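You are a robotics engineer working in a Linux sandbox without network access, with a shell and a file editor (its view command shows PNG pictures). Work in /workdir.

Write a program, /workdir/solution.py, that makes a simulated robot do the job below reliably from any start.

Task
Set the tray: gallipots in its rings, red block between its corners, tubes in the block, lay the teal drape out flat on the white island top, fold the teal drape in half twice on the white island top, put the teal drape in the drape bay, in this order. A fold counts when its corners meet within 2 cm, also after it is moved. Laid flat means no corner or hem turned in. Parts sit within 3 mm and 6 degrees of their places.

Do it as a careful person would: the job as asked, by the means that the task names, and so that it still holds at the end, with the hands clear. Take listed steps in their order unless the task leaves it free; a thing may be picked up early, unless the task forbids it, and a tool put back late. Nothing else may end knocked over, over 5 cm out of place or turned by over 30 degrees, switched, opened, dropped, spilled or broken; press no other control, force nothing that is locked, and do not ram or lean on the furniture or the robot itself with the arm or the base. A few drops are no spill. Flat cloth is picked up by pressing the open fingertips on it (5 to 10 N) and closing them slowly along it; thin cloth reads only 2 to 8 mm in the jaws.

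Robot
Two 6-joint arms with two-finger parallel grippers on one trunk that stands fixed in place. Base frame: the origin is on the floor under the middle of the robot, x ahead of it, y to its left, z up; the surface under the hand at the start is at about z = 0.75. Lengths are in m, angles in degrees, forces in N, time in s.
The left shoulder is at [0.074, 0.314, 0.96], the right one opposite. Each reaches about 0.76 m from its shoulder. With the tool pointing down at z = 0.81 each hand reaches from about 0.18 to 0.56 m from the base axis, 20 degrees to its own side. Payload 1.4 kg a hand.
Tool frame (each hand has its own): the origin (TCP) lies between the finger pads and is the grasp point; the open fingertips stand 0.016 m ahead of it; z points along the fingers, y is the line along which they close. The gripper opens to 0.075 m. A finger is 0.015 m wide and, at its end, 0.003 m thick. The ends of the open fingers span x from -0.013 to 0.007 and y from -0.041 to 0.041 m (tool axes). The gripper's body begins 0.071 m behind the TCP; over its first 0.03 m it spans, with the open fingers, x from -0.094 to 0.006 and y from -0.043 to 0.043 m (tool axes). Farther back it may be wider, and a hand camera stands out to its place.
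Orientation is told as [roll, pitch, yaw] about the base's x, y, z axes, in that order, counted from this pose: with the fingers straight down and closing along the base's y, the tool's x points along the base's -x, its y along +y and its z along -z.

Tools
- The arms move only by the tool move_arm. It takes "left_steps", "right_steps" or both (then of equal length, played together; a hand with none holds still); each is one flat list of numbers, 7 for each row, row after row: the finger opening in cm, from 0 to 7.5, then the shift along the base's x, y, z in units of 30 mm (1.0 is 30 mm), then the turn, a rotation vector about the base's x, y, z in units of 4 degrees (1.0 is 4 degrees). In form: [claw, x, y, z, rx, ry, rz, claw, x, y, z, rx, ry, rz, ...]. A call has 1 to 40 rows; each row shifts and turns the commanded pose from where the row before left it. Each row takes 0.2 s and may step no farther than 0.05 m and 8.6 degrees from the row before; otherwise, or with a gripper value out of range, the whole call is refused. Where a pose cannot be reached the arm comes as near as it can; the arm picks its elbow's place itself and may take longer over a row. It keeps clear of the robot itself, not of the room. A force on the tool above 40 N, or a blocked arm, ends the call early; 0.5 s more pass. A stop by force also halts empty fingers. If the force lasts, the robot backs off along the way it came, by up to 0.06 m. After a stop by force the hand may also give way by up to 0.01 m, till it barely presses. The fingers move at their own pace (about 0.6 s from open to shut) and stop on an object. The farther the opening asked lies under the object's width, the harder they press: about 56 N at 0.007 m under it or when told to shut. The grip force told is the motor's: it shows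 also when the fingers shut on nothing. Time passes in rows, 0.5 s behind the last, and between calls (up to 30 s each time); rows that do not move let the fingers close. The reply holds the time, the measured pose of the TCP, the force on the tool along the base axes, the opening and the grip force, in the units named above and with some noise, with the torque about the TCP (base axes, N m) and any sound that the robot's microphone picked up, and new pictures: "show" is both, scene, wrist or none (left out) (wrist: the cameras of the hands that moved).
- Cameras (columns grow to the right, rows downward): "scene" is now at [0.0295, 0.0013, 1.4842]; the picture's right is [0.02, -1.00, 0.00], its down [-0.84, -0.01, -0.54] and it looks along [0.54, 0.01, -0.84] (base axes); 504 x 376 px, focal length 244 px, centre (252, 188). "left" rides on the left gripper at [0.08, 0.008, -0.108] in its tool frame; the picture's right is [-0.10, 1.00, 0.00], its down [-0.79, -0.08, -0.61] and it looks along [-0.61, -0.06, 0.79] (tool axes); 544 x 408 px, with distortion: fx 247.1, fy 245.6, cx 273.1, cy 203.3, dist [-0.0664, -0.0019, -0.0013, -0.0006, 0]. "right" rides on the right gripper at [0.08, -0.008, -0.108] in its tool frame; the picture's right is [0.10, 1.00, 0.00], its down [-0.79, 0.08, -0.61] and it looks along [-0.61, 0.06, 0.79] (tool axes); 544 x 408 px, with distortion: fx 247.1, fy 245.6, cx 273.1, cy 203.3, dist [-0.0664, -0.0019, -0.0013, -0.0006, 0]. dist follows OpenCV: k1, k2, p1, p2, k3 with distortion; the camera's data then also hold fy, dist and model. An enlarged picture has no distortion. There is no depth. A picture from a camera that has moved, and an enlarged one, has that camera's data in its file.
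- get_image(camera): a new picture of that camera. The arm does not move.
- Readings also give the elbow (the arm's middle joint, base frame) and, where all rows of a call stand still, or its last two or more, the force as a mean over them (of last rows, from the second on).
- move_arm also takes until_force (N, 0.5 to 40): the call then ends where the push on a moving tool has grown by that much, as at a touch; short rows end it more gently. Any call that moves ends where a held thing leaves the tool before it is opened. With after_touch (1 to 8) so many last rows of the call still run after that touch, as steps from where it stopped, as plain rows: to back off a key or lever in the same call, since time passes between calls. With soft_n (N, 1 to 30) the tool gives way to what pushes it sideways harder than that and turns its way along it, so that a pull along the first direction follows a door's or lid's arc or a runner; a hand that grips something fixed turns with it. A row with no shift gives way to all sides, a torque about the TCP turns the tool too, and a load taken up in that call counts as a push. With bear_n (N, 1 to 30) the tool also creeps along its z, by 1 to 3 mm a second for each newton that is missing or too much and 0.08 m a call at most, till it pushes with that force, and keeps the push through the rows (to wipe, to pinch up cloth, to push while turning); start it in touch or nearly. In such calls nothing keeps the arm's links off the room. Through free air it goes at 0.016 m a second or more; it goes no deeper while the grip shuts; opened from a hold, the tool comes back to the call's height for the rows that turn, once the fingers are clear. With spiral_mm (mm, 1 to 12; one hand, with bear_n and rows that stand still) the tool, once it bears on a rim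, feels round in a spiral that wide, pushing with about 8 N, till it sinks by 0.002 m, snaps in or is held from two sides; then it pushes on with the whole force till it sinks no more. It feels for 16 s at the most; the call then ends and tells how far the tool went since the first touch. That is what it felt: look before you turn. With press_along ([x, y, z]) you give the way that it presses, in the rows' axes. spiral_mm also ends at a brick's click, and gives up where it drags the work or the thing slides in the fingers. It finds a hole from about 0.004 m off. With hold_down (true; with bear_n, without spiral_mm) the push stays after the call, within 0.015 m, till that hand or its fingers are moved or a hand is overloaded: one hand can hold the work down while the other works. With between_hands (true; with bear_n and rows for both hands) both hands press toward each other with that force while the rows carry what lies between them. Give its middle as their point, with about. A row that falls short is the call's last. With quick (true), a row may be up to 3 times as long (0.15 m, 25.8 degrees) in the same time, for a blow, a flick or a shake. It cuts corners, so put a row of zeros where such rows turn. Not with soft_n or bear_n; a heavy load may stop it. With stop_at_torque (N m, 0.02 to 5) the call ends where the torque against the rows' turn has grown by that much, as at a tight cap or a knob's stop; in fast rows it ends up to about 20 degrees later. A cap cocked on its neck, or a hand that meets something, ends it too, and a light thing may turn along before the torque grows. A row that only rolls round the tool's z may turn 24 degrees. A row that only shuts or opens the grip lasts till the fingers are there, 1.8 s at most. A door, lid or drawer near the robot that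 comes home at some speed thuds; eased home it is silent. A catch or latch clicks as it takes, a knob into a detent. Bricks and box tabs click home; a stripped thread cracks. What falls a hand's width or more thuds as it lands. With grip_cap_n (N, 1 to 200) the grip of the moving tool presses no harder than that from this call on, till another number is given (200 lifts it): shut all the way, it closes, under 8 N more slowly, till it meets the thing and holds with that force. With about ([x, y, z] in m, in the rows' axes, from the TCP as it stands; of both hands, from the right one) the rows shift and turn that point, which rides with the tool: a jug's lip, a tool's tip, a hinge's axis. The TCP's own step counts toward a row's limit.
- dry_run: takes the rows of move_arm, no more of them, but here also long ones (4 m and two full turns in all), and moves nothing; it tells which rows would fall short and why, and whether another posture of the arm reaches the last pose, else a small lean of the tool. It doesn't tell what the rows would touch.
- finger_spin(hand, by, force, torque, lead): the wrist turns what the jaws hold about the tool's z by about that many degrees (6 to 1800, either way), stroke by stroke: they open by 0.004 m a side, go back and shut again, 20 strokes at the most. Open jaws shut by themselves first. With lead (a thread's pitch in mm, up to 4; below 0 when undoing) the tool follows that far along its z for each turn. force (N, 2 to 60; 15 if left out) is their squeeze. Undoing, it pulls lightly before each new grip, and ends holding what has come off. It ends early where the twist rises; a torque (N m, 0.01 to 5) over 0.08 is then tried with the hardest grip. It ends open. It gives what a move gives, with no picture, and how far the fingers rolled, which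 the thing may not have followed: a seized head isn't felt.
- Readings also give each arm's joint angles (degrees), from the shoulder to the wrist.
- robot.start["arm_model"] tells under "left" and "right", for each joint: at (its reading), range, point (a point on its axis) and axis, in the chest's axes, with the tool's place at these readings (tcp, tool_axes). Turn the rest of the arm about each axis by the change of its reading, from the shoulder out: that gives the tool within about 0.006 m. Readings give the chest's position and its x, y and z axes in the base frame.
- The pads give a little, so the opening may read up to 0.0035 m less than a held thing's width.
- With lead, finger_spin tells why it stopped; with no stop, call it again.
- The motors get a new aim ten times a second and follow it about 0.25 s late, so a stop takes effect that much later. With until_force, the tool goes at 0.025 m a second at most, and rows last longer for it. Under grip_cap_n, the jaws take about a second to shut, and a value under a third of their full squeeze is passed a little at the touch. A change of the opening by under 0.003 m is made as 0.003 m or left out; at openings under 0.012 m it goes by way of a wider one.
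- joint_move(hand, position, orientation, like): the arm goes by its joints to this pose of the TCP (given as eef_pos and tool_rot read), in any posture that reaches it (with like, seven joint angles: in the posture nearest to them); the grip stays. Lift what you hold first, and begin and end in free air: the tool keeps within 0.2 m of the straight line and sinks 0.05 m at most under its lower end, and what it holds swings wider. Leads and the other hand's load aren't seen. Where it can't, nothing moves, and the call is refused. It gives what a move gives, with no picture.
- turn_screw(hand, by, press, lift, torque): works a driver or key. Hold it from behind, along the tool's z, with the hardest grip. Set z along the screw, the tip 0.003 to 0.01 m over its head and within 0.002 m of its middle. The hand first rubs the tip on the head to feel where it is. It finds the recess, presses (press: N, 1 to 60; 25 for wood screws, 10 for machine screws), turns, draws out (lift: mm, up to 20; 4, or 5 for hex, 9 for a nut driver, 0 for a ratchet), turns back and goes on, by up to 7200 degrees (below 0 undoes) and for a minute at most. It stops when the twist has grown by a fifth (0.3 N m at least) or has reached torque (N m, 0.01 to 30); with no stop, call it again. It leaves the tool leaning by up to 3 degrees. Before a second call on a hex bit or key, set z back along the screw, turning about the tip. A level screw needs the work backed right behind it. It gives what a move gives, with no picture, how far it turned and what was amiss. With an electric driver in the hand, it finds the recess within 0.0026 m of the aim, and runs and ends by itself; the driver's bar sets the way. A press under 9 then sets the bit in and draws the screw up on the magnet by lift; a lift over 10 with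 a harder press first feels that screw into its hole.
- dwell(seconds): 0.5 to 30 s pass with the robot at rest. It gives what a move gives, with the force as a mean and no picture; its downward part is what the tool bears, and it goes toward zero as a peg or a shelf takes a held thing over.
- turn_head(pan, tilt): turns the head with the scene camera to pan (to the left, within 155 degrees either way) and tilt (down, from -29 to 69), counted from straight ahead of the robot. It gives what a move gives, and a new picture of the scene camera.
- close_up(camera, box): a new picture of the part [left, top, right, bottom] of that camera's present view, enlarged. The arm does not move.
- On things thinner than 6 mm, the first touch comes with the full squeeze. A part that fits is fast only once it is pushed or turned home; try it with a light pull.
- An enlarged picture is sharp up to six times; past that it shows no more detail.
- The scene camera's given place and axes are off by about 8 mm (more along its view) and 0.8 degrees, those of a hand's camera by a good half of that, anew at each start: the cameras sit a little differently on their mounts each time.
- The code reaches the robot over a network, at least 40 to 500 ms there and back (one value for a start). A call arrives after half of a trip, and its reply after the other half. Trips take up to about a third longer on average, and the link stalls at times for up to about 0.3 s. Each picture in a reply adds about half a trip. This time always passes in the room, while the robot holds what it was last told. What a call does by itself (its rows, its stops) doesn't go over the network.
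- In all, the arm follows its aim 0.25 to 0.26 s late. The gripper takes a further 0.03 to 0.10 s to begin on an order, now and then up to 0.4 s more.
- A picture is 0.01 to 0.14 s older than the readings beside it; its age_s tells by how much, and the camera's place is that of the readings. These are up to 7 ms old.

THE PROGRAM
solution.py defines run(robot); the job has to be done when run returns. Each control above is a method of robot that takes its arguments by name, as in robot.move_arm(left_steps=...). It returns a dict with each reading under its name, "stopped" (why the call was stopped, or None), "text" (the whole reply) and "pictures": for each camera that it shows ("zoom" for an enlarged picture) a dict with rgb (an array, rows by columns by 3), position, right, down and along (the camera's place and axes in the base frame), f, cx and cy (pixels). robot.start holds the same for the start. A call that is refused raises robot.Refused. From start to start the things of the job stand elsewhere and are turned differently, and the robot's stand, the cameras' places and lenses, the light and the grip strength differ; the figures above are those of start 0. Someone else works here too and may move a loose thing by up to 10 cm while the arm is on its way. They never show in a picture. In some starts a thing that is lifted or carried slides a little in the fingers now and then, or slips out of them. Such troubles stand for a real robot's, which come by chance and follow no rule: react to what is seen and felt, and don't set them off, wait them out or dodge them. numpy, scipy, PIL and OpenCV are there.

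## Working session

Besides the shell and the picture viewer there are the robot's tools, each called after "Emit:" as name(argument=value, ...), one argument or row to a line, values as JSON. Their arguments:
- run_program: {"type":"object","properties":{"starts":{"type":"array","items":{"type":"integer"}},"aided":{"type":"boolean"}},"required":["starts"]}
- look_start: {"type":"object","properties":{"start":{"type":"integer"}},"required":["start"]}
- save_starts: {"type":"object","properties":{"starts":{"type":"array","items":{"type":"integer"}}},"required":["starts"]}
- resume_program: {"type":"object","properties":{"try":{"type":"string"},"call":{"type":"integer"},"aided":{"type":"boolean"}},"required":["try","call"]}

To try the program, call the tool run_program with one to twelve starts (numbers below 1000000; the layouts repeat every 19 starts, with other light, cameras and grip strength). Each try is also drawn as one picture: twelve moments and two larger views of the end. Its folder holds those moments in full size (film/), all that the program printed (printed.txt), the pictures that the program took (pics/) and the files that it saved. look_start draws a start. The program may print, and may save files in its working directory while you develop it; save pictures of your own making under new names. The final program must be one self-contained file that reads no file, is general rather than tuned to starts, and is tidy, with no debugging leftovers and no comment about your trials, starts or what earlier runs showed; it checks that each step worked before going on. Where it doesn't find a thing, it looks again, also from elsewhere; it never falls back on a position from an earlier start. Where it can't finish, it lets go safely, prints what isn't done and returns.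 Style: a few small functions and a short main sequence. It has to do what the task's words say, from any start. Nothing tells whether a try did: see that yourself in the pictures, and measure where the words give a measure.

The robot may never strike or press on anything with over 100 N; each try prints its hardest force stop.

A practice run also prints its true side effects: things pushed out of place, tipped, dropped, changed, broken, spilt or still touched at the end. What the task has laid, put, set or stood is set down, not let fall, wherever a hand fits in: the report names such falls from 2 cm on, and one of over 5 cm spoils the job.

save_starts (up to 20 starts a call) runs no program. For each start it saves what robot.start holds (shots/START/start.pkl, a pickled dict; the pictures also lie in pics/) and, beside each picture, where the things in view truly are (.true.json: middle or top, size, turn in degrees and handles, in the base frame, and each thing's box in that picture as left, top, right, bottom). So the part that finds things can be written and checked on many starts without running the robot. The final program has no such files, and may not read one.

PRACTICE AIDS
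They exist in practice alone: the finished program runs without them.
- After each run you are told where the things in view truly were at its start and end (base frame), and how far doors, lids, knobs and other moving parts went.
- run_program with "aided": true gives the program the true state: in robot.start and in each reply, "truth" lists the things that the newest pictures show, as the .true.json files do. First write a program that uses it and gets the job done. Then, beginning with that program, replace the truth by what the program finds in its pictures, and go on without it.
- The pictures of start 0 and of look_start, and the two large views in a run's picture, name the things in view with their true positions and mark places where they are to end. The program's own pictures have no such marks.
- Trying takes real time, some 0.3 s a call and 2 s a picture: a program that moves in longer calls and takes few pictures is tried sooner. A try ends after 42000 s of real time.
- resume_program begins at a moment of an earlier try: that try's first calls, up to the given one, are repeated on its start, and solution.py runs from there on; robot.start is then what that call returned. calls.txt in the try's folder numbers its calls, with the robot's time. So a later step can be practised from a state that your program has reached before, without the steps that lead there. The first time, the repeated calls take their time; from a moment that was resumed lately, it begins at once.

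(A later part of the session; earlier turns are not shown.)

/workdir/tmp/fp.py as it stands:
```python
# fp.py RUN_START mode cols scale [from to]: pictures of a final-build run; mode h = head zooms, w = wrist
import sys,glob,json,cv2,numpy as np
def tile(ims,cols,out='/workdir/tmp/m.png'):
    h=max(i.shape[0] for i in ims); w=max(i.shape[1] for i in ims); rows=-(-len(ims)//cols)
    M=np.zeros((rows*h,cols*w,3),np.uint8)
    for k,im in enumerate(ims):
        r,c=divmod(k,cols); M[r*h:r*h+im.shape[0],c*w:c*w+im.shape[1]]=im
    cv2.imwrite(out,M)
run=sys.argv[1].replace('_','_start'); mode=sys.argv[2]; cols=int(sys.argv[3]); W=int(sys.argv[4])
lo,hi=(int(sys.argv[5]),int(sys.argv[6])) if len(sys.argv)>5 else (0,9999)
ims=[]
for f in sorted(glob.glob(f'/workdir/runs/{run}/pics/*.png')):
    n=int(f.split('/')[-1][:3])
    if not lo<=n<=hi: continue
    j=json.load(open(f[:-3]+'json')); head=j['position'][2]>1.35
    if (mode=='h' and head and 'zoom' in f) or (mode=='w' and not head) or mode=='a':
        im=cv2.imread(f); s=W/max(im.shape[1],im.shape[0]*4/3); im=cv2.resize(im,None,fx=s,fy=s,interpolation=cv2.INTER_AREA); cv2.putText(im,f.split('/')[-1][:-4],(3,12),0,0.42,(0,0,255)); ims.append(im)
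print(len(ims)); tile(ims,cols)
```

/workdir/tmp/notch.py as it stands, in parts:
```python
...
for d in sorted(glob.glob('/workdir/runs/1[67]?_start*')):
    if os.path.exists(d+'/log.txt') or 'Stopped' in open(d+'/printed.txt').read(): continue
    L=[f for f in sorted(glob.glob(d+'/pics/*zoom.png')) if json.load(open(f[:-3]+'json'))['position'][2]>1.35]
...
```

View /workdir/tmp/m.png

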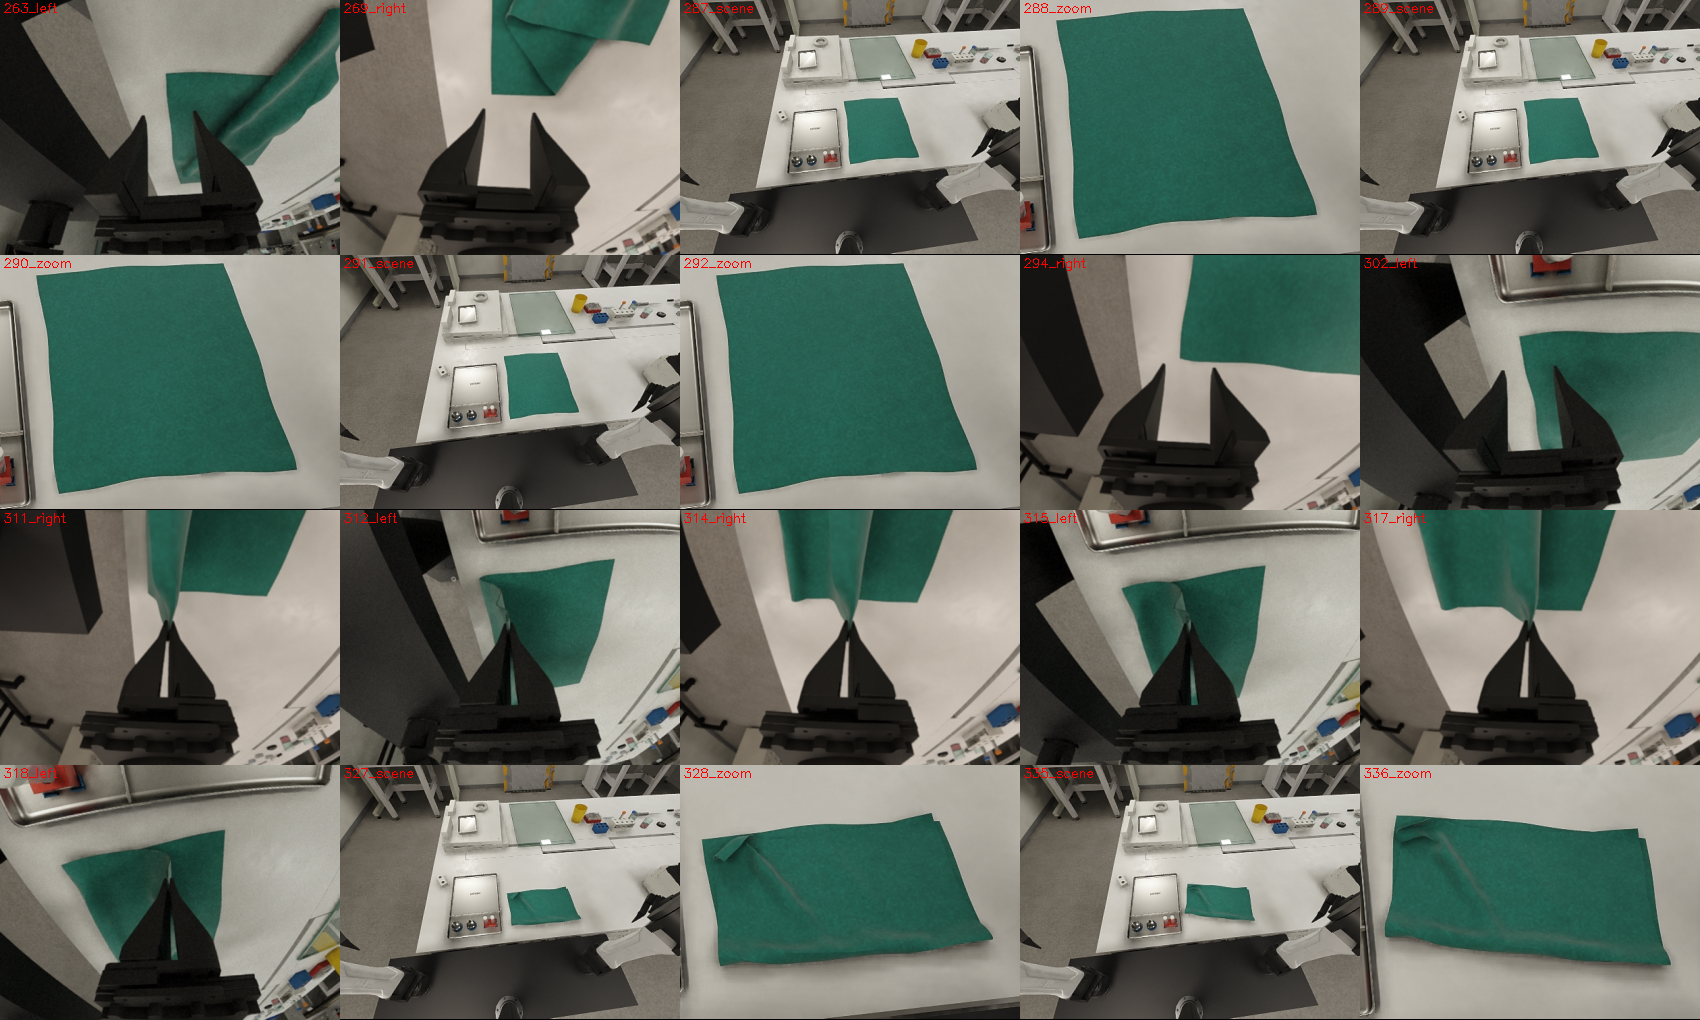

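```bash
cd /workdir && cat dev/p3_parts.py
```

```text
# ---------------------------------------------------------------- seeing the parts

def darkness(view):
    return -np.log(np.max(colours(view), axis=0) + 30) / 2


def redness(view):
    red, green, _ = colours(view)
    return (red - green) / (red + green + 20)


def pinkness(view):
    tint = redness(view)
    red = grown(tint > 0.33, max(2, round(0.0012 * view.lens[0, 0] / 0.17)))
    return 3.5 * cv2.GaussianBlur(np.maximum(tint, 0) * ~red, (0, 0), 0.8)


class Part:
    """A kind of part. Its frame is in the middle of its foot; `shape` spans what stands out in `tint`."""

    def __init__(self, name, size, shape, tint, grip_at, sunk, foot=TOP):
        self.name, self.size, self.shape, self.tint = name, np.array(size), np.vstack(shape), tint
        self.grip_at, self.sunk, self.foot = grip_at, sunk, foot

    def balls(self, pose):
        """Balls that cover the part."""
        spare = np.maximum(self.size - self.size[0], 0.008) / 2
        middles = [[0, y, self.size[2] / 2 + z] for y in spare[1] * np.linspace(-1, 1, 3)
                   for z in spare[2] * np.linspace(-1, 1, 4)]
        return np.c_[placed(pose, middles), np.full(len(middles), self.size[0] / 2)]


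GALLIPOT = Part("gallipot", [0.042, 0.042, 0.03], circle(0.0199, 0.03), darkness, 0.027, MARK_HEIGHT)
BLOCK = Part("red block", [0.032, 0.06, 0.028],
             [[x, y, z] for x in (-0.0159, 0.0159) for y in (-0.0298, 0.0298) for z in (0, 0.028)],
             redness, 0.026, MARK_HEIGHT)
TUBE = Part("tube", [0.018, 0.018, 0.08], [circle(0.0068, 0.019), circle(0.0068, 0.0385)], pinkness, 0.075, 0.023, FLOOR)
HOLE = Part("hole", [0.018, 0.018, 0], circle(0.009, 0), darkness, 0, 0)
HOLES = np.array([[0, -0.016, 0.005], [0, 0.016, 0.005]])


def hull_sides(pixels):
    """The corners of the convex hull of some pixels, with each side's run and outward normal."""
    corners = pixels[cv2.convexHull(pixels.astype(np.float32), returnPoints=False)[:, 0]]
    runs = np.roll(corners, -1, axis=0) - corners
    return corners, runs, unit(runs[:, ::-1] * [1, -1] + 1e-9)


def edges_round(view, tint, pixels, reach, skip, thin):
    """The clearest edges or thin lines, so many pixels in or out from a hull, that lie against something light.

    Sides between two corners that are marked in `skip` are left out.
    """
    corners, runs, normals = hull_sides(pixels)
    skip = np.isin(corners[:, 0], pixels[skip, 0])
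    ends = np.r_[0, np.cumsum(np.linalg.norm(runs, axis=1) * ~(skip & np.roll(skip, -1)))]
    places = np.interp(np.linspace(0, ends[-1], 120, endpoint=False), ends, np.arange(len(ends)))
    side, steps = places.astype(int), np.arange(-reach - 2, reach + 2.1, 0.5)
    lines = (corners[side] + runs[side] * (places % 1)[:, None])[:, None] + normals[side][:, None] * steps[:, None]
    profile = sample(tint, lines)
    if thin:
        profile = cv2.blur(profile, (1, 3)) - 0.9 * cv2.blur(profile, (17, 3))
    fall = profile[:, :-6] - profile[:, 6:]
    best, top = fall.argmax(1), fall.max(1)
    weight = np.maximum(fall - 0.6 * top[:, None], 0) * (np.abs(np.arange(fall.shape[1]) - best[:, None]) < 5)
    edges = np.einsum("ij,ijk->ik", weight, lines[:, 3:-3]) / (weight.sum(1, keepdims=True) + 1e-9)
    beyond = sample(view.rgb[..., 0], (edges + 2 * normals[side])[None])[0]
    return edges[(top > 0.07) & (best % (fall.shape[1] - 1) > 0) & (beyond > 50) & view.shows(edges)]


def fit_part(views, part, pose, doubts, footless=False):
    """The part's pose near a guess that is doubtful by so much along and about its axes; or None."""
    shape, doubts, change = part.shape, np.array(doubts), np.zeros(6)
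    skip = footless & (shape[:, 2] < shape[:, 2].max())
    tints = {view: part.tint(view) for view in views}
    pixel = {view: np.linalg.norm(placed(pose, shape.mean(0)) - view.origin) / view.lens[0, 0] for view in views}

    def moved(change):
        return pose @ frame(UP * part.grip_at + change[:3], turn(change[3:])) @ frame(-UP * part.grip_at)

    def misses(view, change):
        corners, _, normals = hull_sides(view.project(placed(moved(change), shape)))
        return (edges[view] @ normals.T - (corners * normals).sum(1)).max(1) * pixel[view]

    def costs(change):
        return np.concatenate([scale * np.arctan(misses(view, change) / scale) / (pixel[view] + 0.0005)
                               for view in views] + [change / doubts])
    for reach in (0.008, 0.004, 0.002, 0.0012):
        edges = {view: edges_round(view, tints[view], view.project(placed(moved(change), shape)),
                                   reach / pixel[view], skip, part is GALLIPOT) for view in views}
        if min(map(len, edges.values())) < 30:
            return None
        scale = max(reach / 3, *pixel.values())
        change = least_squares(costs, change, x_scale=doubts, max_nfev=15).x
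    spare = [np.sum(np.abs(misses(view, change)) < max(0.0004, pixel[view])) - 40 - 15000 * pixel[view] for view in views]
    log(quality(spare))
    return moved(change) if min(spare) > 0 else None


def rim_votes(view, grid):
    """How well a gallipot's rim, with something dark inside, shows round each point of a millimetre grid."""
    blur = max(0.5, 0.0004 * view.lens[0, 0] / np.linalg.norm(view.origin - grid[0, 0]))
    red, _, blue = (view.sample(colour, grid) for colour in colours(view, blur))
    shade, votes, dark = np.log(red + 20), [], []
    slope = cv2.Sobel(shade, -1, 0, 1) + 1j * cv2.Sobel(shade, -1, 1, 0)
    edges = slope ** 2 / (np.abs(slope) ** 2 + 0.25) * ~grown(np.abs(blue - red) > 0.3 * (blue + red + 20), 2)
    for way in circle(1, 0, 32)[:, :2]:
        inner, rim, outer = (-np.round(way * radius).astype(int) for radius in (16, 20, 25))
        votes.append(cv2.GaussianBlur(np.roll((edges / complex(*way) ** 2).real, rim, (0, 1)), (0, 0), 1.2))
        dark.append(np.clip((np.roll(shade, outer, (0, 1)) - np.roll(shade, inner, (0, 1))) / 0.3, -1, 1))
    return (np.mean(votes, 0) - np.std(votes, 0) / 2 + np.mean(dark, 0) / 15) * view.shows(view.project(grid))


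def rim_guesses(view, low, high, depths=(0,)):
    """Where gallipots stand between two corners of a level patch, or so much nearer; the clearest first."""
    grid = grid_of(*map(np.arange, low[:2], high[:2], [0.001] * 2), FLOOR + GALLIPOT.size[2])
    sight, found, poses = unit(view.origin - grid.mean((0, 1))), [], []
    for depth in depths:
        votes = rim_votes(view, grid + sight * depth)
        peaks = (votes >= cv2.dilate(votes, np.ones((31, 31)))) & (votes > 0.13)
        found += zip(-votes[peaks], (grid[peaks] + sight * depth - UP * GALLIPOT.size[2]).tolist())
    for _, point in sorted(found):
        poses += [frame(point)] * all(apart(pose[:3, 3], point) > 0.035 for pose in poses)
    return poses


def patch_guesses(view, part):
    """Where patches of the part's tint and of about its size show."""
    for blob in blobs(part.tint(view) > 0.25, 12):
        points = view.on_level(pixels_of(blob), part.foot + part.shape[:, 2].mean())
        middle, sides, angle = cv2.minAreaRect(flat_points(points))
        if 0.5 < min(sides) / np.ptp(part.shape[:, 0]) < 2.5:
            yaw = wrapped(angle + 90 * (sides[0] > sides[1]), 180) if part is BLOCK else 0
            yield frame(level(middle, part.foot), turn(UP * np.radians(yaw)))


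def find_parts(view, part, low, high, height_doubt=0.0003, known=()):
    """The poses of all parts of a kind that stand between two corners of a level patch."""
    if part is GALLIPOT:
        guesses, tilt = rim_guesses(view, low - 0.03, high + 0.03, (-0.01, 0, 0.01)), 0.04
    else:
        guesses, tilt = patch_guesses(view, part), 1e-3
    doubts = [0.01, 0.01, height_doubt, tilt, tilt, 0.3 if part is BLOCK else 1e-3]
    poses = (fit_part([view], part, guess, doubts) for guess in (*known, *guesses)
             if np.all((low[:2] < guess[:2, 3]) & (guess[:2, 3] < high[:2])))
    return [pose for pose in poses if pose is not None]


def survey_parts(rig, tray):
    """The poses of the parts on and beside the tray, kind by kind, as the head sees them."""
    low, high = tray[:3, 3] - [0.13, 0.15, 0], tray[:3, 3] + [0.48, 0.3, 0]
    view = rig.zoom([low, high, level([low[0], high[1]], TOP + 0.06), level([high[0], low[1]], TOP)])
    return {GALLIPOT: rim_guesses(view, low, high)[:len(RINGS)],
            BLOCK: find_parts(view, BLOCK, low, high), TUBE: find_parts(view, TUBE, low, high)}


def sight_hole(view, tray, hole):
    """The tray's frame, shifted across the line of sight so that this hole lies where it shows."""
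    for part, place, doubt in ((BLOCK, CORNERS, 0.004), (HOLE, hole + UP * TUBE.sunk, 0.0007)):
        seen = fit_part([view], part, tray @ frame(place), [doubt] * 3 + [0.001, 0.001, 0.02], True)
        if seen is not None:
            sight = unit(seen[:3, 3] - view.origin)
            tray = shifted(tray, np.cross(sight, np.cross(seen[:3, 3] - placed(tray, place), sight)))
    return tray


# ---------------------------------------------------------------- setting the parts

PLACES = [(GALLIPOT, RINGS[1]), (GALLIPOT, RINGS[0]), (BLOCK, CORNERS),
          (TUBE, CORNERS + HOLES[0]), (TUBE, CORNERS + HOLES[1])]
ASIDE = np.array([0.09, 0.2, TOP - FLOOR])    # a place beside the tray that is free once the gallipots are set
FINGER = [[-0.002, 0.012], [-0.008, 0], [0.003, 0], [-0.02, -0.02], [-0.006, -0.02], [0.008, -0.02],
          [-0.038, -0.045], [-0.02, -0.045], [0, -0.045], [0.018, -0.045]]


def rim_balls(tray):
    rim = np.vstack([np.linspace(a, b, 24) for a, b in zip(TRAY_RIM, np.roll(TRAY_RIM, 1, axis=0))])
    return np.c_[placed(tray, rim) - UP * 0.006, np.full(len(rim), 0.01)]


def finger_balls(hand, opening):
    points = [[x, side * (opening / 2 + 0.001), z] for x, z in FINGER for side in (-1, 1)]
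    return np.c_[placed(hand, points), np.full(len(points), 0.005)]


def backed(hand, distance):
    return shifted(hand, unit(UP - hand[:3, 2]) * distance)


def easiest(arm, options):
    """The first of some lists of poses that the arm takes at ease, else the least awkward one."""
    best = (np.inf, None)
    for poses in options:
        strain = max(arm.strain(pose) for pose in poses)
        if strain == 0:
            return poses
        best = min(best, (strain, poses), key=lambda found: found[0])
    if best[1] is None:
        raise Failed(f"a place is out of the {arm.side} arm's reach")
    return best[1]


def choose_part(rig, tray, step):
    """Where the part for this step stands; all else on the table becomes an obstacle."""
    part, place = PLACES[step]
    for _ in head_views(rig):
        found = survey_parts(rig, tray)
        log('NOTE survey', [len(x) for x in found.values()])
        done = [kind.balls(tray @ frame(spot)) for kind, spot in PLACES[:step]]
        loose = [pose for pose in found[part]
                 if all(kind is not part or apart(pose[:3, 3], placed(tray, spot)) > 0.02
                        for kind, spot in PLACES[:step])]
        chosen = nearest(loose, placed(tray, place))
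        if chosen is not None:
            others = [kind.balls(pose) for kind in found for pose in found[kind]
                      if apart(pose[:3, 3], chosen[:3, 3]) > 0.02]
            rig.left.obstacles = np.vstack([rim_balls(tray), *done, *others])
            return chosen
    raise Failed(f"no {part.name} was found standing free")


def opening_for(part, pose, hand):
    return min(OPEN, part.size[np.abs(hand[:3, 1] @ pose[:3, :2]).argmax()] + 0.02)


def choose_grasp(arm, part, pose):
    """The handiest pose of the hand round a part that leaves the fingers room."""
    point = placed(pose, UP * part.grip_at)
    yaws = arm.bearing(point) + np.array([0, -25, 25, -50, 50, -75, 75])
    if part is BLOCK:
        yaws = wrapped(heading(pose[:3, 0]), 180) + np.array(V('across', [0, -90, 90]))
    tilts = [(yaw, lean) for yaw in yaws for lean in np.arange(0, 51, 2.5 if part is BLOCK else 5)]
    hands = (hand_pose(point, *tilt) for tilt in sorted(tilts, key=lambda tilt: tilt[1] > 40))
    free = (hand for hand in hands
            if ball_gap(finger_balls(hand, opening_for(part, pose, hand)), arm.obstacles) > -0.005 * (part is BLOCK))
    return easiest(arm, ([hand, shifted(hand, UP * 0.04), backed(hand, 0.09)] for hand in free))[0]


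def check_held(arm, part):
    if np.abs(arm.width - part.size[:2]).min() > 0.005:
        raise Slipped(f"the {part.name} is not in the fingers")


def take(rig, arm, part, pose):
    """Closes in on a part, looking at it again and again, and lifts it; returns its pose in the hand."""
    hand = choose_grasp(arm, part, pose)
    arm.opening = opening_for(part, pose, hand)
    rig.travel({arm: backed(hand, 0.09)})
    for back in (0.035, 0, None):
        view = rig.zoom(around(placed(pose, part.shape.mean(0)), 0.05), arm)
        foot, doubt = pose[:3, 3], 0.03 if back else 0.012
        seen = nearest(find_parts(view, part, foot - doubt, foot + doubt, 0.01, [] if back else [pose]), foot)
        log('NOTE see', part.name, view.n, QUALITY, None if seen is None else (seen[:3, 3] * 1000).round(1))
        if seen is None:
            raise Slipped(f"the {part.name} is not where it was seen")
        yaw = wrapped(heading(seen[:3, 0]), 180) if part is BLOCK else heading(hand[:3, 1]) - 90
        pose, twist = upright(seen[:3, 3], yaw), np.radians(wrapped(yaw - heading(hand[:3, 1]), 90))
        hand = frame(placed(seen, UP * part.grip_at), turn(UP * twist) @ hand[:3, :3])
        if back is not None:
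            if rig.move({arm: [backed(hand, back)]}, speed=0.06):
                raise Slipped(f"the hand met something on its way to the {part.name}")
            rig.settle({arm: backed(hand, back)}, 0.002, 2)
    held = np.linalg.inv(arm.pose) @ pose
    held[1, 3] = 0
    rig.grip([arm], 0, grip_cap_n=20)
    log('NOTE width', arm.width, 'lean', np.degrees(np.arccos(-hand[2, 2])).round(), 'J3', np.degrees(arm.angles[2]).round())
    check_held(arm, part)
    rig.move({arm: [shifted(hand, UP * (0.042 if part is TUBE else 0.03))]}, speed=0.05)
    check_held(arm, part)
    return held


def bring(rig, arm, part, held, tray, place):
    """Carries the part over its place, no higher than need be; returns how it is to be turned on the tray."""
    spins = {GALLIPOT: (0, -25, -50, -90), BLOCK: (0, 180), TUBE: (-50, -70, -90)}[part]
    hand = np.linalg.inv(held)
    end, = easiest(arm, ([tray @ upright(place, spin) @ hand] for spin in spins))
    start = arm.pose
    for height in TOP + np.array([0.03, 0.05, 0.07, 0.1]):
        way = np.linspace(level((start @ held)[:3, 3], height), level(placed(tray, place), height), 40)
        below = apart(way[:, None], arm.obstacles[:, :3]).min(0) < part.size[1] / 2 + arm.obstacles[:, 3] + 0.008
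        if np.max(arm.obstacles[below, 2:].sum(1), initial=0) < height - 0.004:
            break
    over = shifted(end, UP * max(height - (end @ held)[2, 3], part.sunk + (0.03 if part is TUBE else 0.02)))
    rig.move({arm: [backed(start, max(0, height - (start @ held)[2, 3])), over]}, speed=0.12)
    check_held(arm, part)
    return heading((np.linalg.inv(tray) @ end @ held)[:3, 0])


def shows_holes(rig, arm, pose):
    """Whether the block, in this pose, has its holes on top."""
    view = rig.zoom(around(placed(pose, UP * 0.02), 0.05), arm)
    inner, outer = (view.sample(darkness(view) + redness(view), placed(pose, HOLES[:, None] + circle(radius, TUBE.sunk)))
                    for radius in (0.006, 0.012))
    log('NOTE key holes', view.n, np.percentile(inner - outer, 85).round(2))
    return np.percentile(inner - outer, 85) > 0.14


def check_block(rig, arm, held, tray):
    """Sets the block aside, to be taken anew, if it is held awkwardly; if it lies on its side, rolls it over there."""
    by_ends = held[1, 1] > 0.7 and held[2, 2] < -0.85
    toppled = by_ends and not shows_holes(rig, arm, arm.pose @ held)
    if by_ends and not toppled and arm.reaches(tray @ frame(CORNERS) @ np.linalg.inv(held)):
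        return
    pose = tray @ upright(ASIDE, bring(rig, arm, BLOCK, held, tray, ASIDE))
    rig.move({arm: [pose @ np.linalg.inv(held)]}, speed=0.04)
    for opening, lean in ((OPEN, -15), (0, 50)) if toppled else ():
        rig.grip([arm], opening)
        rig.move({arm: [hand_pose(placed(pose, UP * 0.028), heading(tray[:3, 0]), lean)]}, speed=0.04)
    raise Slipped("the red block was held too awkwardly for its place")


def watch(rig, part, pose, tray, goal, doubts, footless):
    """The poses of a part, or None, and of the tray, as the left hand sees them; both hands look at a tube."""
    points, views = np.vstack([around(placed(at, UP * 0.02), 0.055) for at in (pose, tray @ goal)]), []
    for arm in rig.arms if part is TUBE else [rig.left]:
        view = rig.zoom(points, arm)
        if part is TUBE:
            seen = sight_hole(view, tray, goal[:3, 3])
        else:
            whole = rig.look(arm)
            marks = sight_marks(whole, tray, 0.01)
            seen = whole.pose @ np.linalg.inv(marks[0]) if marks else tray
        log('NOTE place', view.n, (gap(tray @ goal, seen @ goal) * 1000).round(1)[:3])
        tray = seen if arm is rig.left else tray
        view.pose = tray @ np.linalg.inv(seen) @ view.pose
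        views.append(view)
    seen = fit_part(views, part, pose, doubts, footless)
    if seen is None and part is TUBE:
        seen = fit_part(views[1:], part, pose, doubts, footless)
    log('NOTE part', QUALITY, None if seen is None else (gap(pose, seen) * ([1000] * 3 + [57.3] * 3)).round(1))
    log(check(part, tray, pose if seen is None else seen))
    return seen, tray


def levers_of(arm, point):
    """How a point that rides with the hand moves as base, shoulder and elbow turn."""
    joints, axes, _ = arm.chain(arm.angles + arm.offsets)
    return np.cross(axes, point - joints)[:3].T


def line_up(rig, arm, foot, mouth, play):
    """Sets base and elbow so that the shoulder alone takes a point in the hand to a mouth just below it.

    Slow joints go in jerks, so this is done by trial; returns the number of trials. A blocked hand backs off.
    """
    way = np.sign(arm.way[:3])
    for count in range(80):
        point = placed(arm.pose, foot)
        levers, above = levers_of(arm, point), point[2] - mouth[2]
        short = np.linalg.solve(levers, mouth - point)
        aside = np.linalg.norm(levers - np.outer(levers[:, 1], levers[2] / levers[2, 1]), axis=0)
        step = np.clip(short * 0.7, -0.006, 0.006) * (np.abs(short) * aside > play)
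        step[1] = (np.sign(0.011 - above) + np.sign(0.002 - above)) * 0.0006 / levers[2, 1]
        log('creep', (1000 * (point - mouth)).round(1), (short * aside * 1000).round(1), np.degrees(arm.aim - arm.angles).round(2))
        if not (step.any() or way.any()) or arm.width < 0.005:
            break
        if np.abs(arm.aim - arm.angles)[:3].max() > 0.033:
            rig.move({arm: [shifted(arm.pose, UP * 0.012)]}, speed=0.05, learn=False)
            break
        rig.play({arm: [arm.aim + np.r_[step + (np.sign(step) - way) * FRICTION[:3] / 2, 0, 0, 0]]})
        way, arm.way = np.sign(step), np.zeros(6)
    log('NOTE creep', count, (1000 * (point - mouth)).round(1))
    return count


def sink(rig, arm, foot, ends):
    """Takes a point in the hand through these places with the wrist at rest; returns how far it fell short."""
    point, aim, aims = placed(arm.pose, foot), arm.aim, []
    levers = levers_of(arm, point)
    for run in np.diff([point, *ends], axis=0):
        count = 1 + int(np.linalg.norm(run) / 0.004)
        step = np.r_[np.linalg.solve(levers, run) / count, 0, 0, 0]
        way = np.sign(step) * (np.abs(step) > 0.002)
        aim, arm.way = aim + (way - arm.way) * FRICTION / 2, way
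        aims += [aim + step * (index + 1) for index in range(count)]
        aim = aims[-1]
    rig.play({arm: aims})
    log('NOTE sink', (1000 * (placed(arm.pose, foot) - ends[-1])).round(1))
    return (placed(arm.pose, foot) - ends[-1])[2]


def put(rig, arm, part, held, tray, goal):
    """Lowers the held part into its place, looking at both on the way; begins anew if it catches on the rim."""
    doubts = [0.004, 0.002, 0.004, 0.02, 0.05, 0.02]
    for _ in range(8):
        for looks in range(6):
            seen, tray = watch(rig, part, arm.pose @ held, tray, goal, doubts, part is TUBE)
            held = held if seen is None else np.linalg.inv(arm.pose) @ seen
            mouth, foot = placed(tray @ goal, UP * part.sunk), held[:3, 3]
            arc = levers_of(arm, mouth)[:, 1] / levers_of(arm, mouth)[2, 1]
            if not looks:
                over, lean = upright(mouth, heading((tray @ goal)[:3, 0])), toward(arm.bearing(mouth) - 90) * 0.055
                rig.move({arm: [shifted(over, arc * 0.013, lean * (part is TUBE)) @ np.linalg.inv(held)]}, speed=0.05)
            trials = line_up(rig, arm, foot, mouth, 0.0004 + 0.0001 * looks if part is TUBE and looks else 0.001)
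            check_held(arm, part)
            if looks and (not trials or part is not TUBE):
                break
        point, depth = placed(arm.pose, foot), min(part.sunk, 0.008)
        if sink(rig, arm, foot, [point - arc * (point[2] - mouth[2] + 0.0015), mouth - UP * depth]) < depth / 2:
            sink(rig, arm, foot, [mouth - UP * (part.sunk - 0.001)])
            return tray
        rig.move({arm: [shifted(arm.pose, UP * 0.022)]}, speed=0.05, learn=False)
    raise Failed(f"the {part.name} does not go into its place")


def stands_in_hole(rig, arm, tray, goal):
    """Whether this hand sees a tube's tint straight over the hole."""
    view = rig.zoom(around(placed(tray @ goal, UP * 0.02), 0.055), arm)
    axis = placed(sight_hole(view, tray, goal[:3, 3]) @ goal, [np.outer(np.linspace(0.028, 0.036, 5), UP)])
    log('NOTE sits tube', np.median(view.sample(pinkness(view), axis)))
    return np.median(view.sample(pinkness(view), axis)) > 0.18


def sits(rig, arm, part, tray, goal):
    """Lets go of the part, and tells whether it stands in its place; one that leans on the rim is nudged in."""
    hand, top = arm.pose, frame(UP * part.size[2])
    for _ in range(4):
        rig.grip([arm], min(0.072, part.size[1] * 1.3))
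        rig.move({arm: [shifted(hand, UP * 0.035)]}, speed=0.05, learn=False)
        if part is TUBE:
            return all(stands_in_hole(rig, eye, tray, goal) for eye in rig.arms)
        pose, tray = watch(rig, part, tray @ goal, tray, goal, [0.004, 0.004, 0.0002, 0.1, 0.1, 0.1], True)
        off = np.ones(6) if pose is None else gap(tray @ goal @ top, pose @ top)
        log('NOTE sits', (off * ([1000] * 3 + [57.3] * 3)).round(1))
        if np.linalg.norm(off[:2]) < 0.002 and np.linalg.norm(off[3:]) < 0.085:
            return True
        if np.linalg.norm(off[:2]) > 0.008:
            break
        log('NOTE key nudge')
        rig.move({arm: [hand]}, speed=0.05, learn=False)
        rig.grip([arm], 0)
        rig.move({arm: [shifted(arm.pose, unit(level(off, 0)) * 0.004)]}, speed=0.02, learn=False)
    return False


def withdraw(rig, arm):
    """Opens the fingers and takes the hand up and back to its resting place."""
    if arm.opening == 0:
        rig.grip([arm], min(OPEN, arm.width + 0.014))
    rise = max(0, TOP + 0.125 - arm.point[2])
    pose = backed(arm.pose, rise)
    if not arm.solve(pose, arm.angles)[1]:
        pose = shifted(arm.pose, unit(UP - toward(arm.bearing(arm.point))) * rise)
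    rig.move({arm: [pose]}, speed=0.12)
    rig.travel({arm: rest_pose(arm)})


def set_part(rig, tray, step):
    part, place = PLACES[step]
    arm = rig.left
    for _ in range(8):
        try:
            pose = choose_part(rig, tray, step)
            if part is TUBE:
                rig.travel({rig.right: hand_pose(placed(tray, place) + UP * 0.16 - toward(50) * 0.19, 50, 17)})
            held = take(rig, arm, part, pose)
            if part is BLOCK:
                check_block(rig, arm, held, tray)
            goal = upright(place, bring(rig, arm, part, held, tray, place))
            seated = sits(rig, arm, part, put(rig, arm, part, held, tray, goal), goal)
        except Slipped:
            log('NOTE key SLIPPED', sys.exc_info()[1])
            seated = False
        for hand in rig.arms if part is TUBE else [arm]:
            withdraw(rig, hand)
        if seated:
            return
    raise Failed(f"a {part.name} would not sit in its place")


def set_tray(rig, tray):
    for step in range(len(PLACES)):
        set_part(rig, tray, step)
        log(stage(rig, tray, f'part{step}'))
    parts = [part.balls(tray @ frame(place)) for part, place in PLACES]
    for arm in rig.arms:
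        arm.obstacles = np.vstack([rim_balls(tray), *parts]) + [0, 0, 0, 0.003]
    rig.grip([rig.left], OPEN, grip_cap_n=200)
```

```bash
cd /workdir && tail -50 runs/171_start244/calls.txt | tr '\n' ';'; python3 tmp/fp.py 171_244 a 6 290 $(ls runs/171_start244/pics | grep png | tail -30 | head -1 | cut -c1-3) 999
```

```text
143 201.0 s move_arm;144 201.9 s move_arm;145 202.0 s close_up;146 203.5 s move_arm;147 204.3 s move_arm;148 205.2 s move_arm;149 205.4 s close_up;150 207.8 s move_arm;151 209.4 s move_arm;152 213.8 s move_arm;153 213.9 s close_up;154 214.2 s close_up;155 215.5 s move_arm;156 216.4 s move_arm;157 217.2 s move_arm;158 218.1 s move_arm;159 219.0 s move_arm;160 219.8 s move_arm;161 220.7 s move_arm;162 221.6 s move_arm;163 221.7 s close_up;164 222.0 s close_up;165 223.2 s move_arm;166 224.0 s move_arm;167 224.9 s move_arm;168 225.8 s move_arm;169 225.9 s close_up;170 226.2 s close_up;171 228.3 s move_arm;172 229.8 s move_arm;173 230.8 s move_arm;174 232.3 s move_arm;175 232.5 s close_up;176 232.8 s close_up;177 233.8 s move_arm;178 238.4 s move_arm;179 239.2 s move_arm;180 243.9 s move_arm;181 245.1 s turn_head;182 245.3 s close_up;183 247.2 s turn_head;184 247.4 s close_up;185 249.6 s turn_head;186 249.8 s close_up;187 251.6 s turn_head;188 251.8 s close_up;189 253.0 s move_arm;190 253.9 s move_arm;191 254.8 s move_arm;192 255.7 s move_arm;30
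```

View /workdir/tmp/m.png

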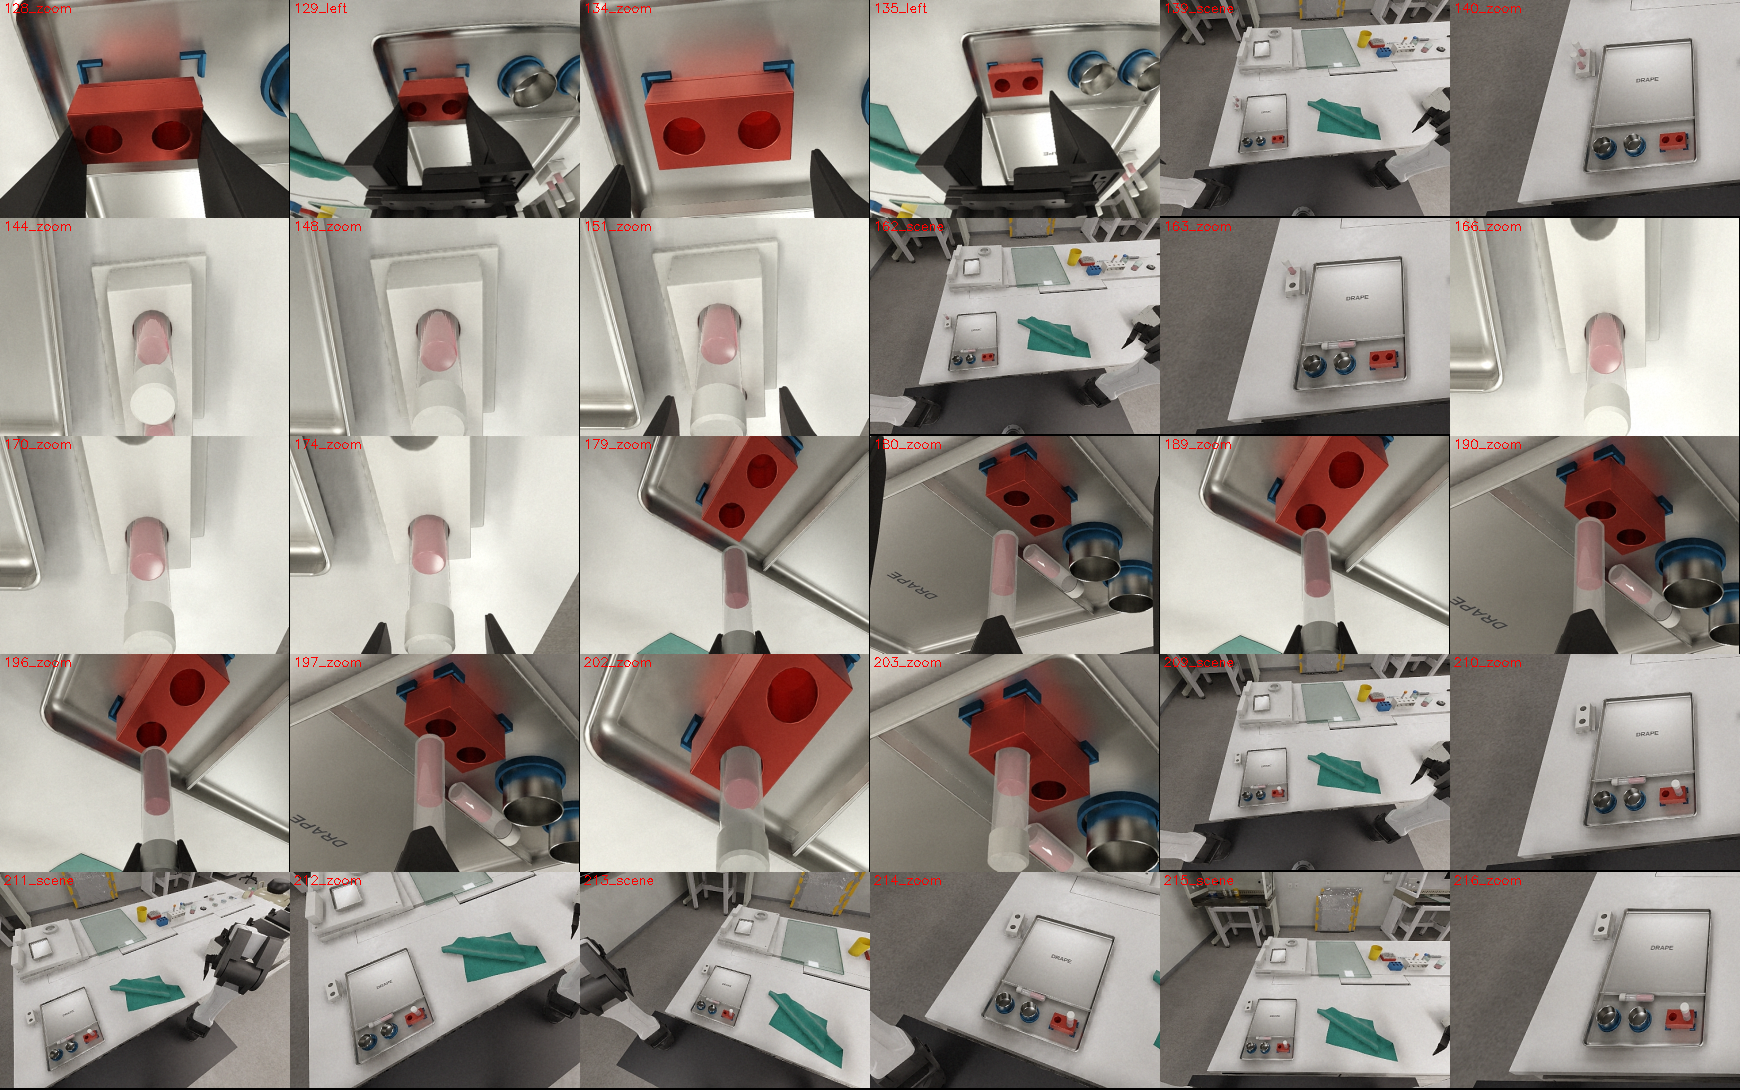

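```bash
cd /workdir && grep -H "SLIPPED" runs/*/log.txt | sed 's/runs\///; s/\/log.txt//; s/NOTE key//; s/NOTE//' | awk '{$1=$1};1' | cut -c1-110 | uniq -c | tail -50
```

```text
      6 053_start4: SLIPPED the gallipot is not where it was seen
      1 055_start12: SLIPPED the red block is not where it was seen
      1 056_start14: SLIPPED the gallipot is not in the fingers
      5 095_start21: SLIPPED the gallipot is not where it was seen
      1 095_start23: SLIPPED the gallipot is not in the fingers
      1 095_start26: SLIPPED the gallipot is not where it was seen
      2 095_start30: SLIPPED the gallipot is not in the fingers
      6 095_start36: SLIPPED the gallipot is not where it was seen
      1 100_start47: SLIPPED the red block is not in the fingers
      1 100_start47: SLIPPED the red block is not where it was seen
      1 105_start76: SLIPPED the gallipot is not where it was seen
      1 105_start84: SLIPPED the gallipot is not in the fingers
      1 105_start86: SLIPPED the gallipot is not where it was seen
      1 132_start126: SLIPPED the red block is not in the fingers
      1 132_start127: SLIPPED the gallipot is not where it was seen
      1 132_start129: SLIPPED the gallipot is not where it was seen
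      1 132_start130: SLIPPED the gallipot is not where it was seen
      1 132_start132: SLIPPED the gallipot is not where it was seen
      1 135_start128: SLIPPED the red block was held at too great a slant for its place
      1 154_start189: SLIPPED the red block was held at too great a slant for its place
      1 154_start191: SLIPPED the red block is not in the fingers
      1 156_start182: SLIPPED the red block is not in the fingers
      1 156_start183: SLIPPED the gallipot is not where it was seen
      1 156_start185: SLIPPED the gallipot is not where it was seen
      1 157_start181: SLIPPED the gallipot is not where it was seen
      1 157_start186: SLIPPED the gallipot is not in the fingers
      1 157_start193: SLIPPED the gallipot is not where it was seen
      1 157_start193: SLIPPED the red block is not in the fingers
      1 157_start194: SLIPPED the red block is not in the fingers
      1 159_start193: SLIPPED the red block was held too awkwardly for its place
      2 161_start151: SLIPPED the gallipot is not in the fingers
```

```bash
cd /workdir && sed -n 1,30p dev/p2_calib.py; sed -n '/^def head_views/,/^$/p' dev/p2_calib.py; cat dev/d0.py dev/e44.py dev/e49.py dev/e50.py; cat b.sh r.sh
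```

```text
# ---------------------------------------------------------------- outlines and shapes

def colours(view, blur=0.7):
    return cv2.split(cv2.GaussianBlur(view.rgb, (0, 0), blur))


def grown(mask, pixels):
    return cv2.dilate(mask.astype(np.uint8), np.ones((3, 3)), iterations=int(pixels)) > 0


def blobs(mask, least=10):
    """The connected parts of a mask, largest first."""
    count, labels, stats, _ = cv2.connectedComponentsWithStats(mask.astype(np.uint8))
    areas = stats[1:, cv2.CC_STAT_AREA]
    return [labels == index + 1 for index in np.argsort(-areas)[:40] if areas[index] >= least]


def pixels_of(mask):
    return np.argwhere(mask)[:, ::-1]


def outline(view, mask, shade):
    """Pixels round a mask, each moved to where the shade rises most steeply outwards."""
    contours = cv2.findContours(mask.astype(np.uint8), cv2.RETR_LIST, cv2.CHAIN_APPROX_NONE)[0]
    pixels = np.vstack([contour[:, 0] for contour in contours if len(contour) > 10] + [np.zeros((0, 2), int)])
    if not len(pixels):
        return pixels
    pixels = pixels[::1 + len(pixels) // 1500]
    soft = cv2.GaussianBlur(mask.astype(np.float32), (0, 0), 1.2)
def head_views(rig):
    """Whole pictures from the head, first towards the middle of the work and then round about."""
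    for pan, tilt in ((-6, 58), (-30, 55), (20, 55), (0, 45)):
        rig.scene = rig.view(rig.call("turn_head", pan=pan, tilt=tilt)["pictures"]["scene"])
        yield rig.scene

FREE=[None]; BOX=[None]; P={}
def V(name,default): return P.get(name,default)
NAMES={GALLIPOT:'steel gallipot',BLOCK:'red tube block',TUBE:'flushing tube'}
def check(part,tray,pose):
    if not TRUTH: return
    O=level(np.array(TRUTH['transfer tray'][0]['centre'])+[-0.1277,-0.0012,0],FLOOR); c=placed(np.linalg.inv(tray)@pose,UP*part.size[2]/2)
    if part is TUBE: O=np.array(TRUTH['red tube block'][0]['centre'])-UP*0.014-CORNERS
    t=min(TRUTH[NAMES[part]],key=lambda t:np.linalg.norm(t['centre']-O-c))
    log('NOTE    true-est',((t['centre']-O-c)*1000).round(1),'tilt',t['tilt'])
def failed():
    import traceback; e=sys.exc_info()[1]; log('NOTE FAILED',repr(e),[(fr.name,fr.lineno) for fr in traceback.extract_tb(e.__traceback__)])
def guarded(f):
    def run(robot):
        try: f(robot)
        except Exception: failed()
    return run
def mm(v): return (np.asarray(v)*1000).round().astype(int).tolist()
FOUR=((0,3),(1,3),(2,3)); TWO=((0,3),(1,2))
def pairs(rig,name,ps=TWO):
    if not TRUTH: return
    c=corners(rig); log('NOTE',name,[mm(c[a]-c[b]) for a,b in ps],'max',int(1000*max(np.linalg.norm(c[a]-c[b]) for a,b in (ps if len(ps)==2 else [(i,j) for i in range(4) for j in range(i)]))))
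def note_free(hold,corner,free):
    if not TRUTH: return
    c=np.array(TRUTH['teal drape'][0]['own_corners']); true=c[np.linalg.norm(c-free[hold],axis=1).argmin()]
    log('NOTE free',hold.arm.side,None if corner is None else (mm((corner-free[hold])[:2]),mm((corner-true)[:2])))
def note_release(rig,ends):
    if TRUTH: corners(rig)
    f=FREE[0]; FREE[0]=None
    if BOX[0] is not None: log('PEEKM', rig.zoom(BOX[0]).n); log('PEEKR', rig.look(rig.right).n)
    log('NOTE release',[(mm(h.tip-(f[h] if f else 0)),'took',mm([h.taken,h.reach]),'z',h.arm.pose[:3,2].round(2).tolist(),'y',h.arm.pose[:3,1].round(2).tolist()) for h in ends])
def peek(rig,arm):
    if TRUTH: log('PEEKW',rig.zoom(placed(arm.pose,[[0,0.06,0.05],[0,-0.06,0.05],[0,0,-0.03]]),arm).n)
def hang(rig):
    if TRUTH:
        c=corners(rig); m=c[:2].mean(0); log('NOTE key hang',mm(c[:2,2]-TOP),'C',mm(c[2]-level(c[1],TOP)),'D',mm(c[3]-level(c[0],TOP))); log('PEEKH',_N[0])
def stage(rig,tray,name):
    name='turned' if name=='turn_strip' else name
    ps=dict(lay_flat=((0,1),(3,2)),fold_once=TWO,turned=TWO,fold_again=FOUR,fold_strip=FOUR,stow=FOUR).get(name)
    if ps:
        if name=='stow': survey_drape(rig)
        if name!='lay_flat': log('PEEK',_N[0])
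        pairs(None,name,ps)
    dump(rig,name,tray=tray)
def set_tubes(rig,tray):
    for arm in rig.arms: arm.obstacles = np.vstack([rim_balls(tray), *(part.balls(tray @ frame(place)) for part, place in PLACES)]) + [0, 0, 0, 0.003]
def resumed(robot):
    rig,st=restore(robot); return rig,st['tray'],st['name']
def chain(rig,tray,*steps):
    for f in steps: f(rig,tray); stage(rig,tray,f.__name__)
LAYOUTS={0: [0.434, -0.245], 1: [0.413, -0.225], 2: [0.353, -0.274], 3: [0.429, -0.178], 4: [0.443, -0.259], 5: [0.461, -0.187], 6: [0.432, -0.176], 7: [0.428, -0.198], 8: [0.418, -0.247], 9: [0.462, -0.344], 10: [0.485, -0.261], 11: [0.469, -0.171], 12: [0.436, -0.18], 13: [0.36, -0.146], 14: [0.379, -0.332], 15: [0.414, -0.339], 16: [0.407, -0.274], 17: [0.376, -0.252], 18: [0.411, -0.253]}
def layout(robot):
    c=np.array([t for t in robot.start['truth'] if t['name']=='teal drape'][0]['centre'][:2])
    return min(LAYOUTS,key=lambda k:np.linalg.norm(c-LAYOUTS[k]))
main=run; run=guarded(main)
def peek_held(fold):
    h=fold.holds[1]
    if fold.length<0.4: log('PEEKG',fold.rig.zoom(h.tip+np.outer([-0.06,0.06],[1,1,0])).n)
@guarded
def run(robot):
    log('NOTE key V',len(P)); main(robot)
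JOB[:]=[('x',set_tubes)]
@guarded
def run(robot):
    rig,tray,name=resumed(robot); pairs(rig,'before',FOUR)
    unroll_hem(rig, margin=0.085, contrast=0.19); pairs(rig,'after',FOUR); log('PEEK',_N[0])
    check_size(rig, DRAPE[::-1] / 2, 0.032, "x"); chain(rig,tray,stow)
#!/bin/bash
# development build: parts + debug hooks + experiment
cd /workdir; cat dev/p[0-9]_*.py dev/dbg.py "$@" > solution.py; python3 -m py_compile solution.py && python3 tmp/undef.py solution.py && date
#!/bin/bash
# resume build: r.sh 065_2:fold1,065_0:46 files...
cd /workdir; python3 - "$1" <<'PY'
import sys,base64,pickle,re,glob,numpy as np
L=[]
for item in sys.argv[1].split(','):
    r,d=item.split(':'); r=r.replace('_','_start')
    if d.isdigit():
        v=pickle.load(open(f'runs/{r}/view_{int(d):03d}.pkl','rb')); casts={}
        for f in sorted(glob.glob(f'runs/{r}/view_*.pkl')):
            w=pickle.load(open(f,'rb')); casts[w['side'] or 'scene']=w['cast']
            if len(casts)==3: break
        o=v['state'][0]['obstacles']; x=o[72,:3]-o[0,:3]; x/=np.linalg.norm(x); T=np.eye(4); T[:3,:3]=np.c_[x,np.cross([0,0,1],x),[0,0,1]]; T[:3,3]=o[0,:3]-T[:3,:3]@[-0.057,0.13,0.010]
        st=dict(arms=v['state'],head=v['head'],casts=casts,n=int(d),tray=T)
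    else: st=pickle.load(open(f'runs/{r}/{d}.pkl','rb'))
    st['name']=d; st['run']=r
    m=re.search(rf"^{st['n']} ([0-9.]+)",open(f'runs/{r}/calls.txt').read(),re.M); st['time']=float(m.group(1)) if m else 0
    L.append(base64.b64encode(pickle.dumps(st))); print(r,d,'call',st['n'],st['time'])
open('tmp/state.py','w').write(f'STATE={L!r}\n')
PY
shift; ./b.sh tmp/state.py "$@"
```

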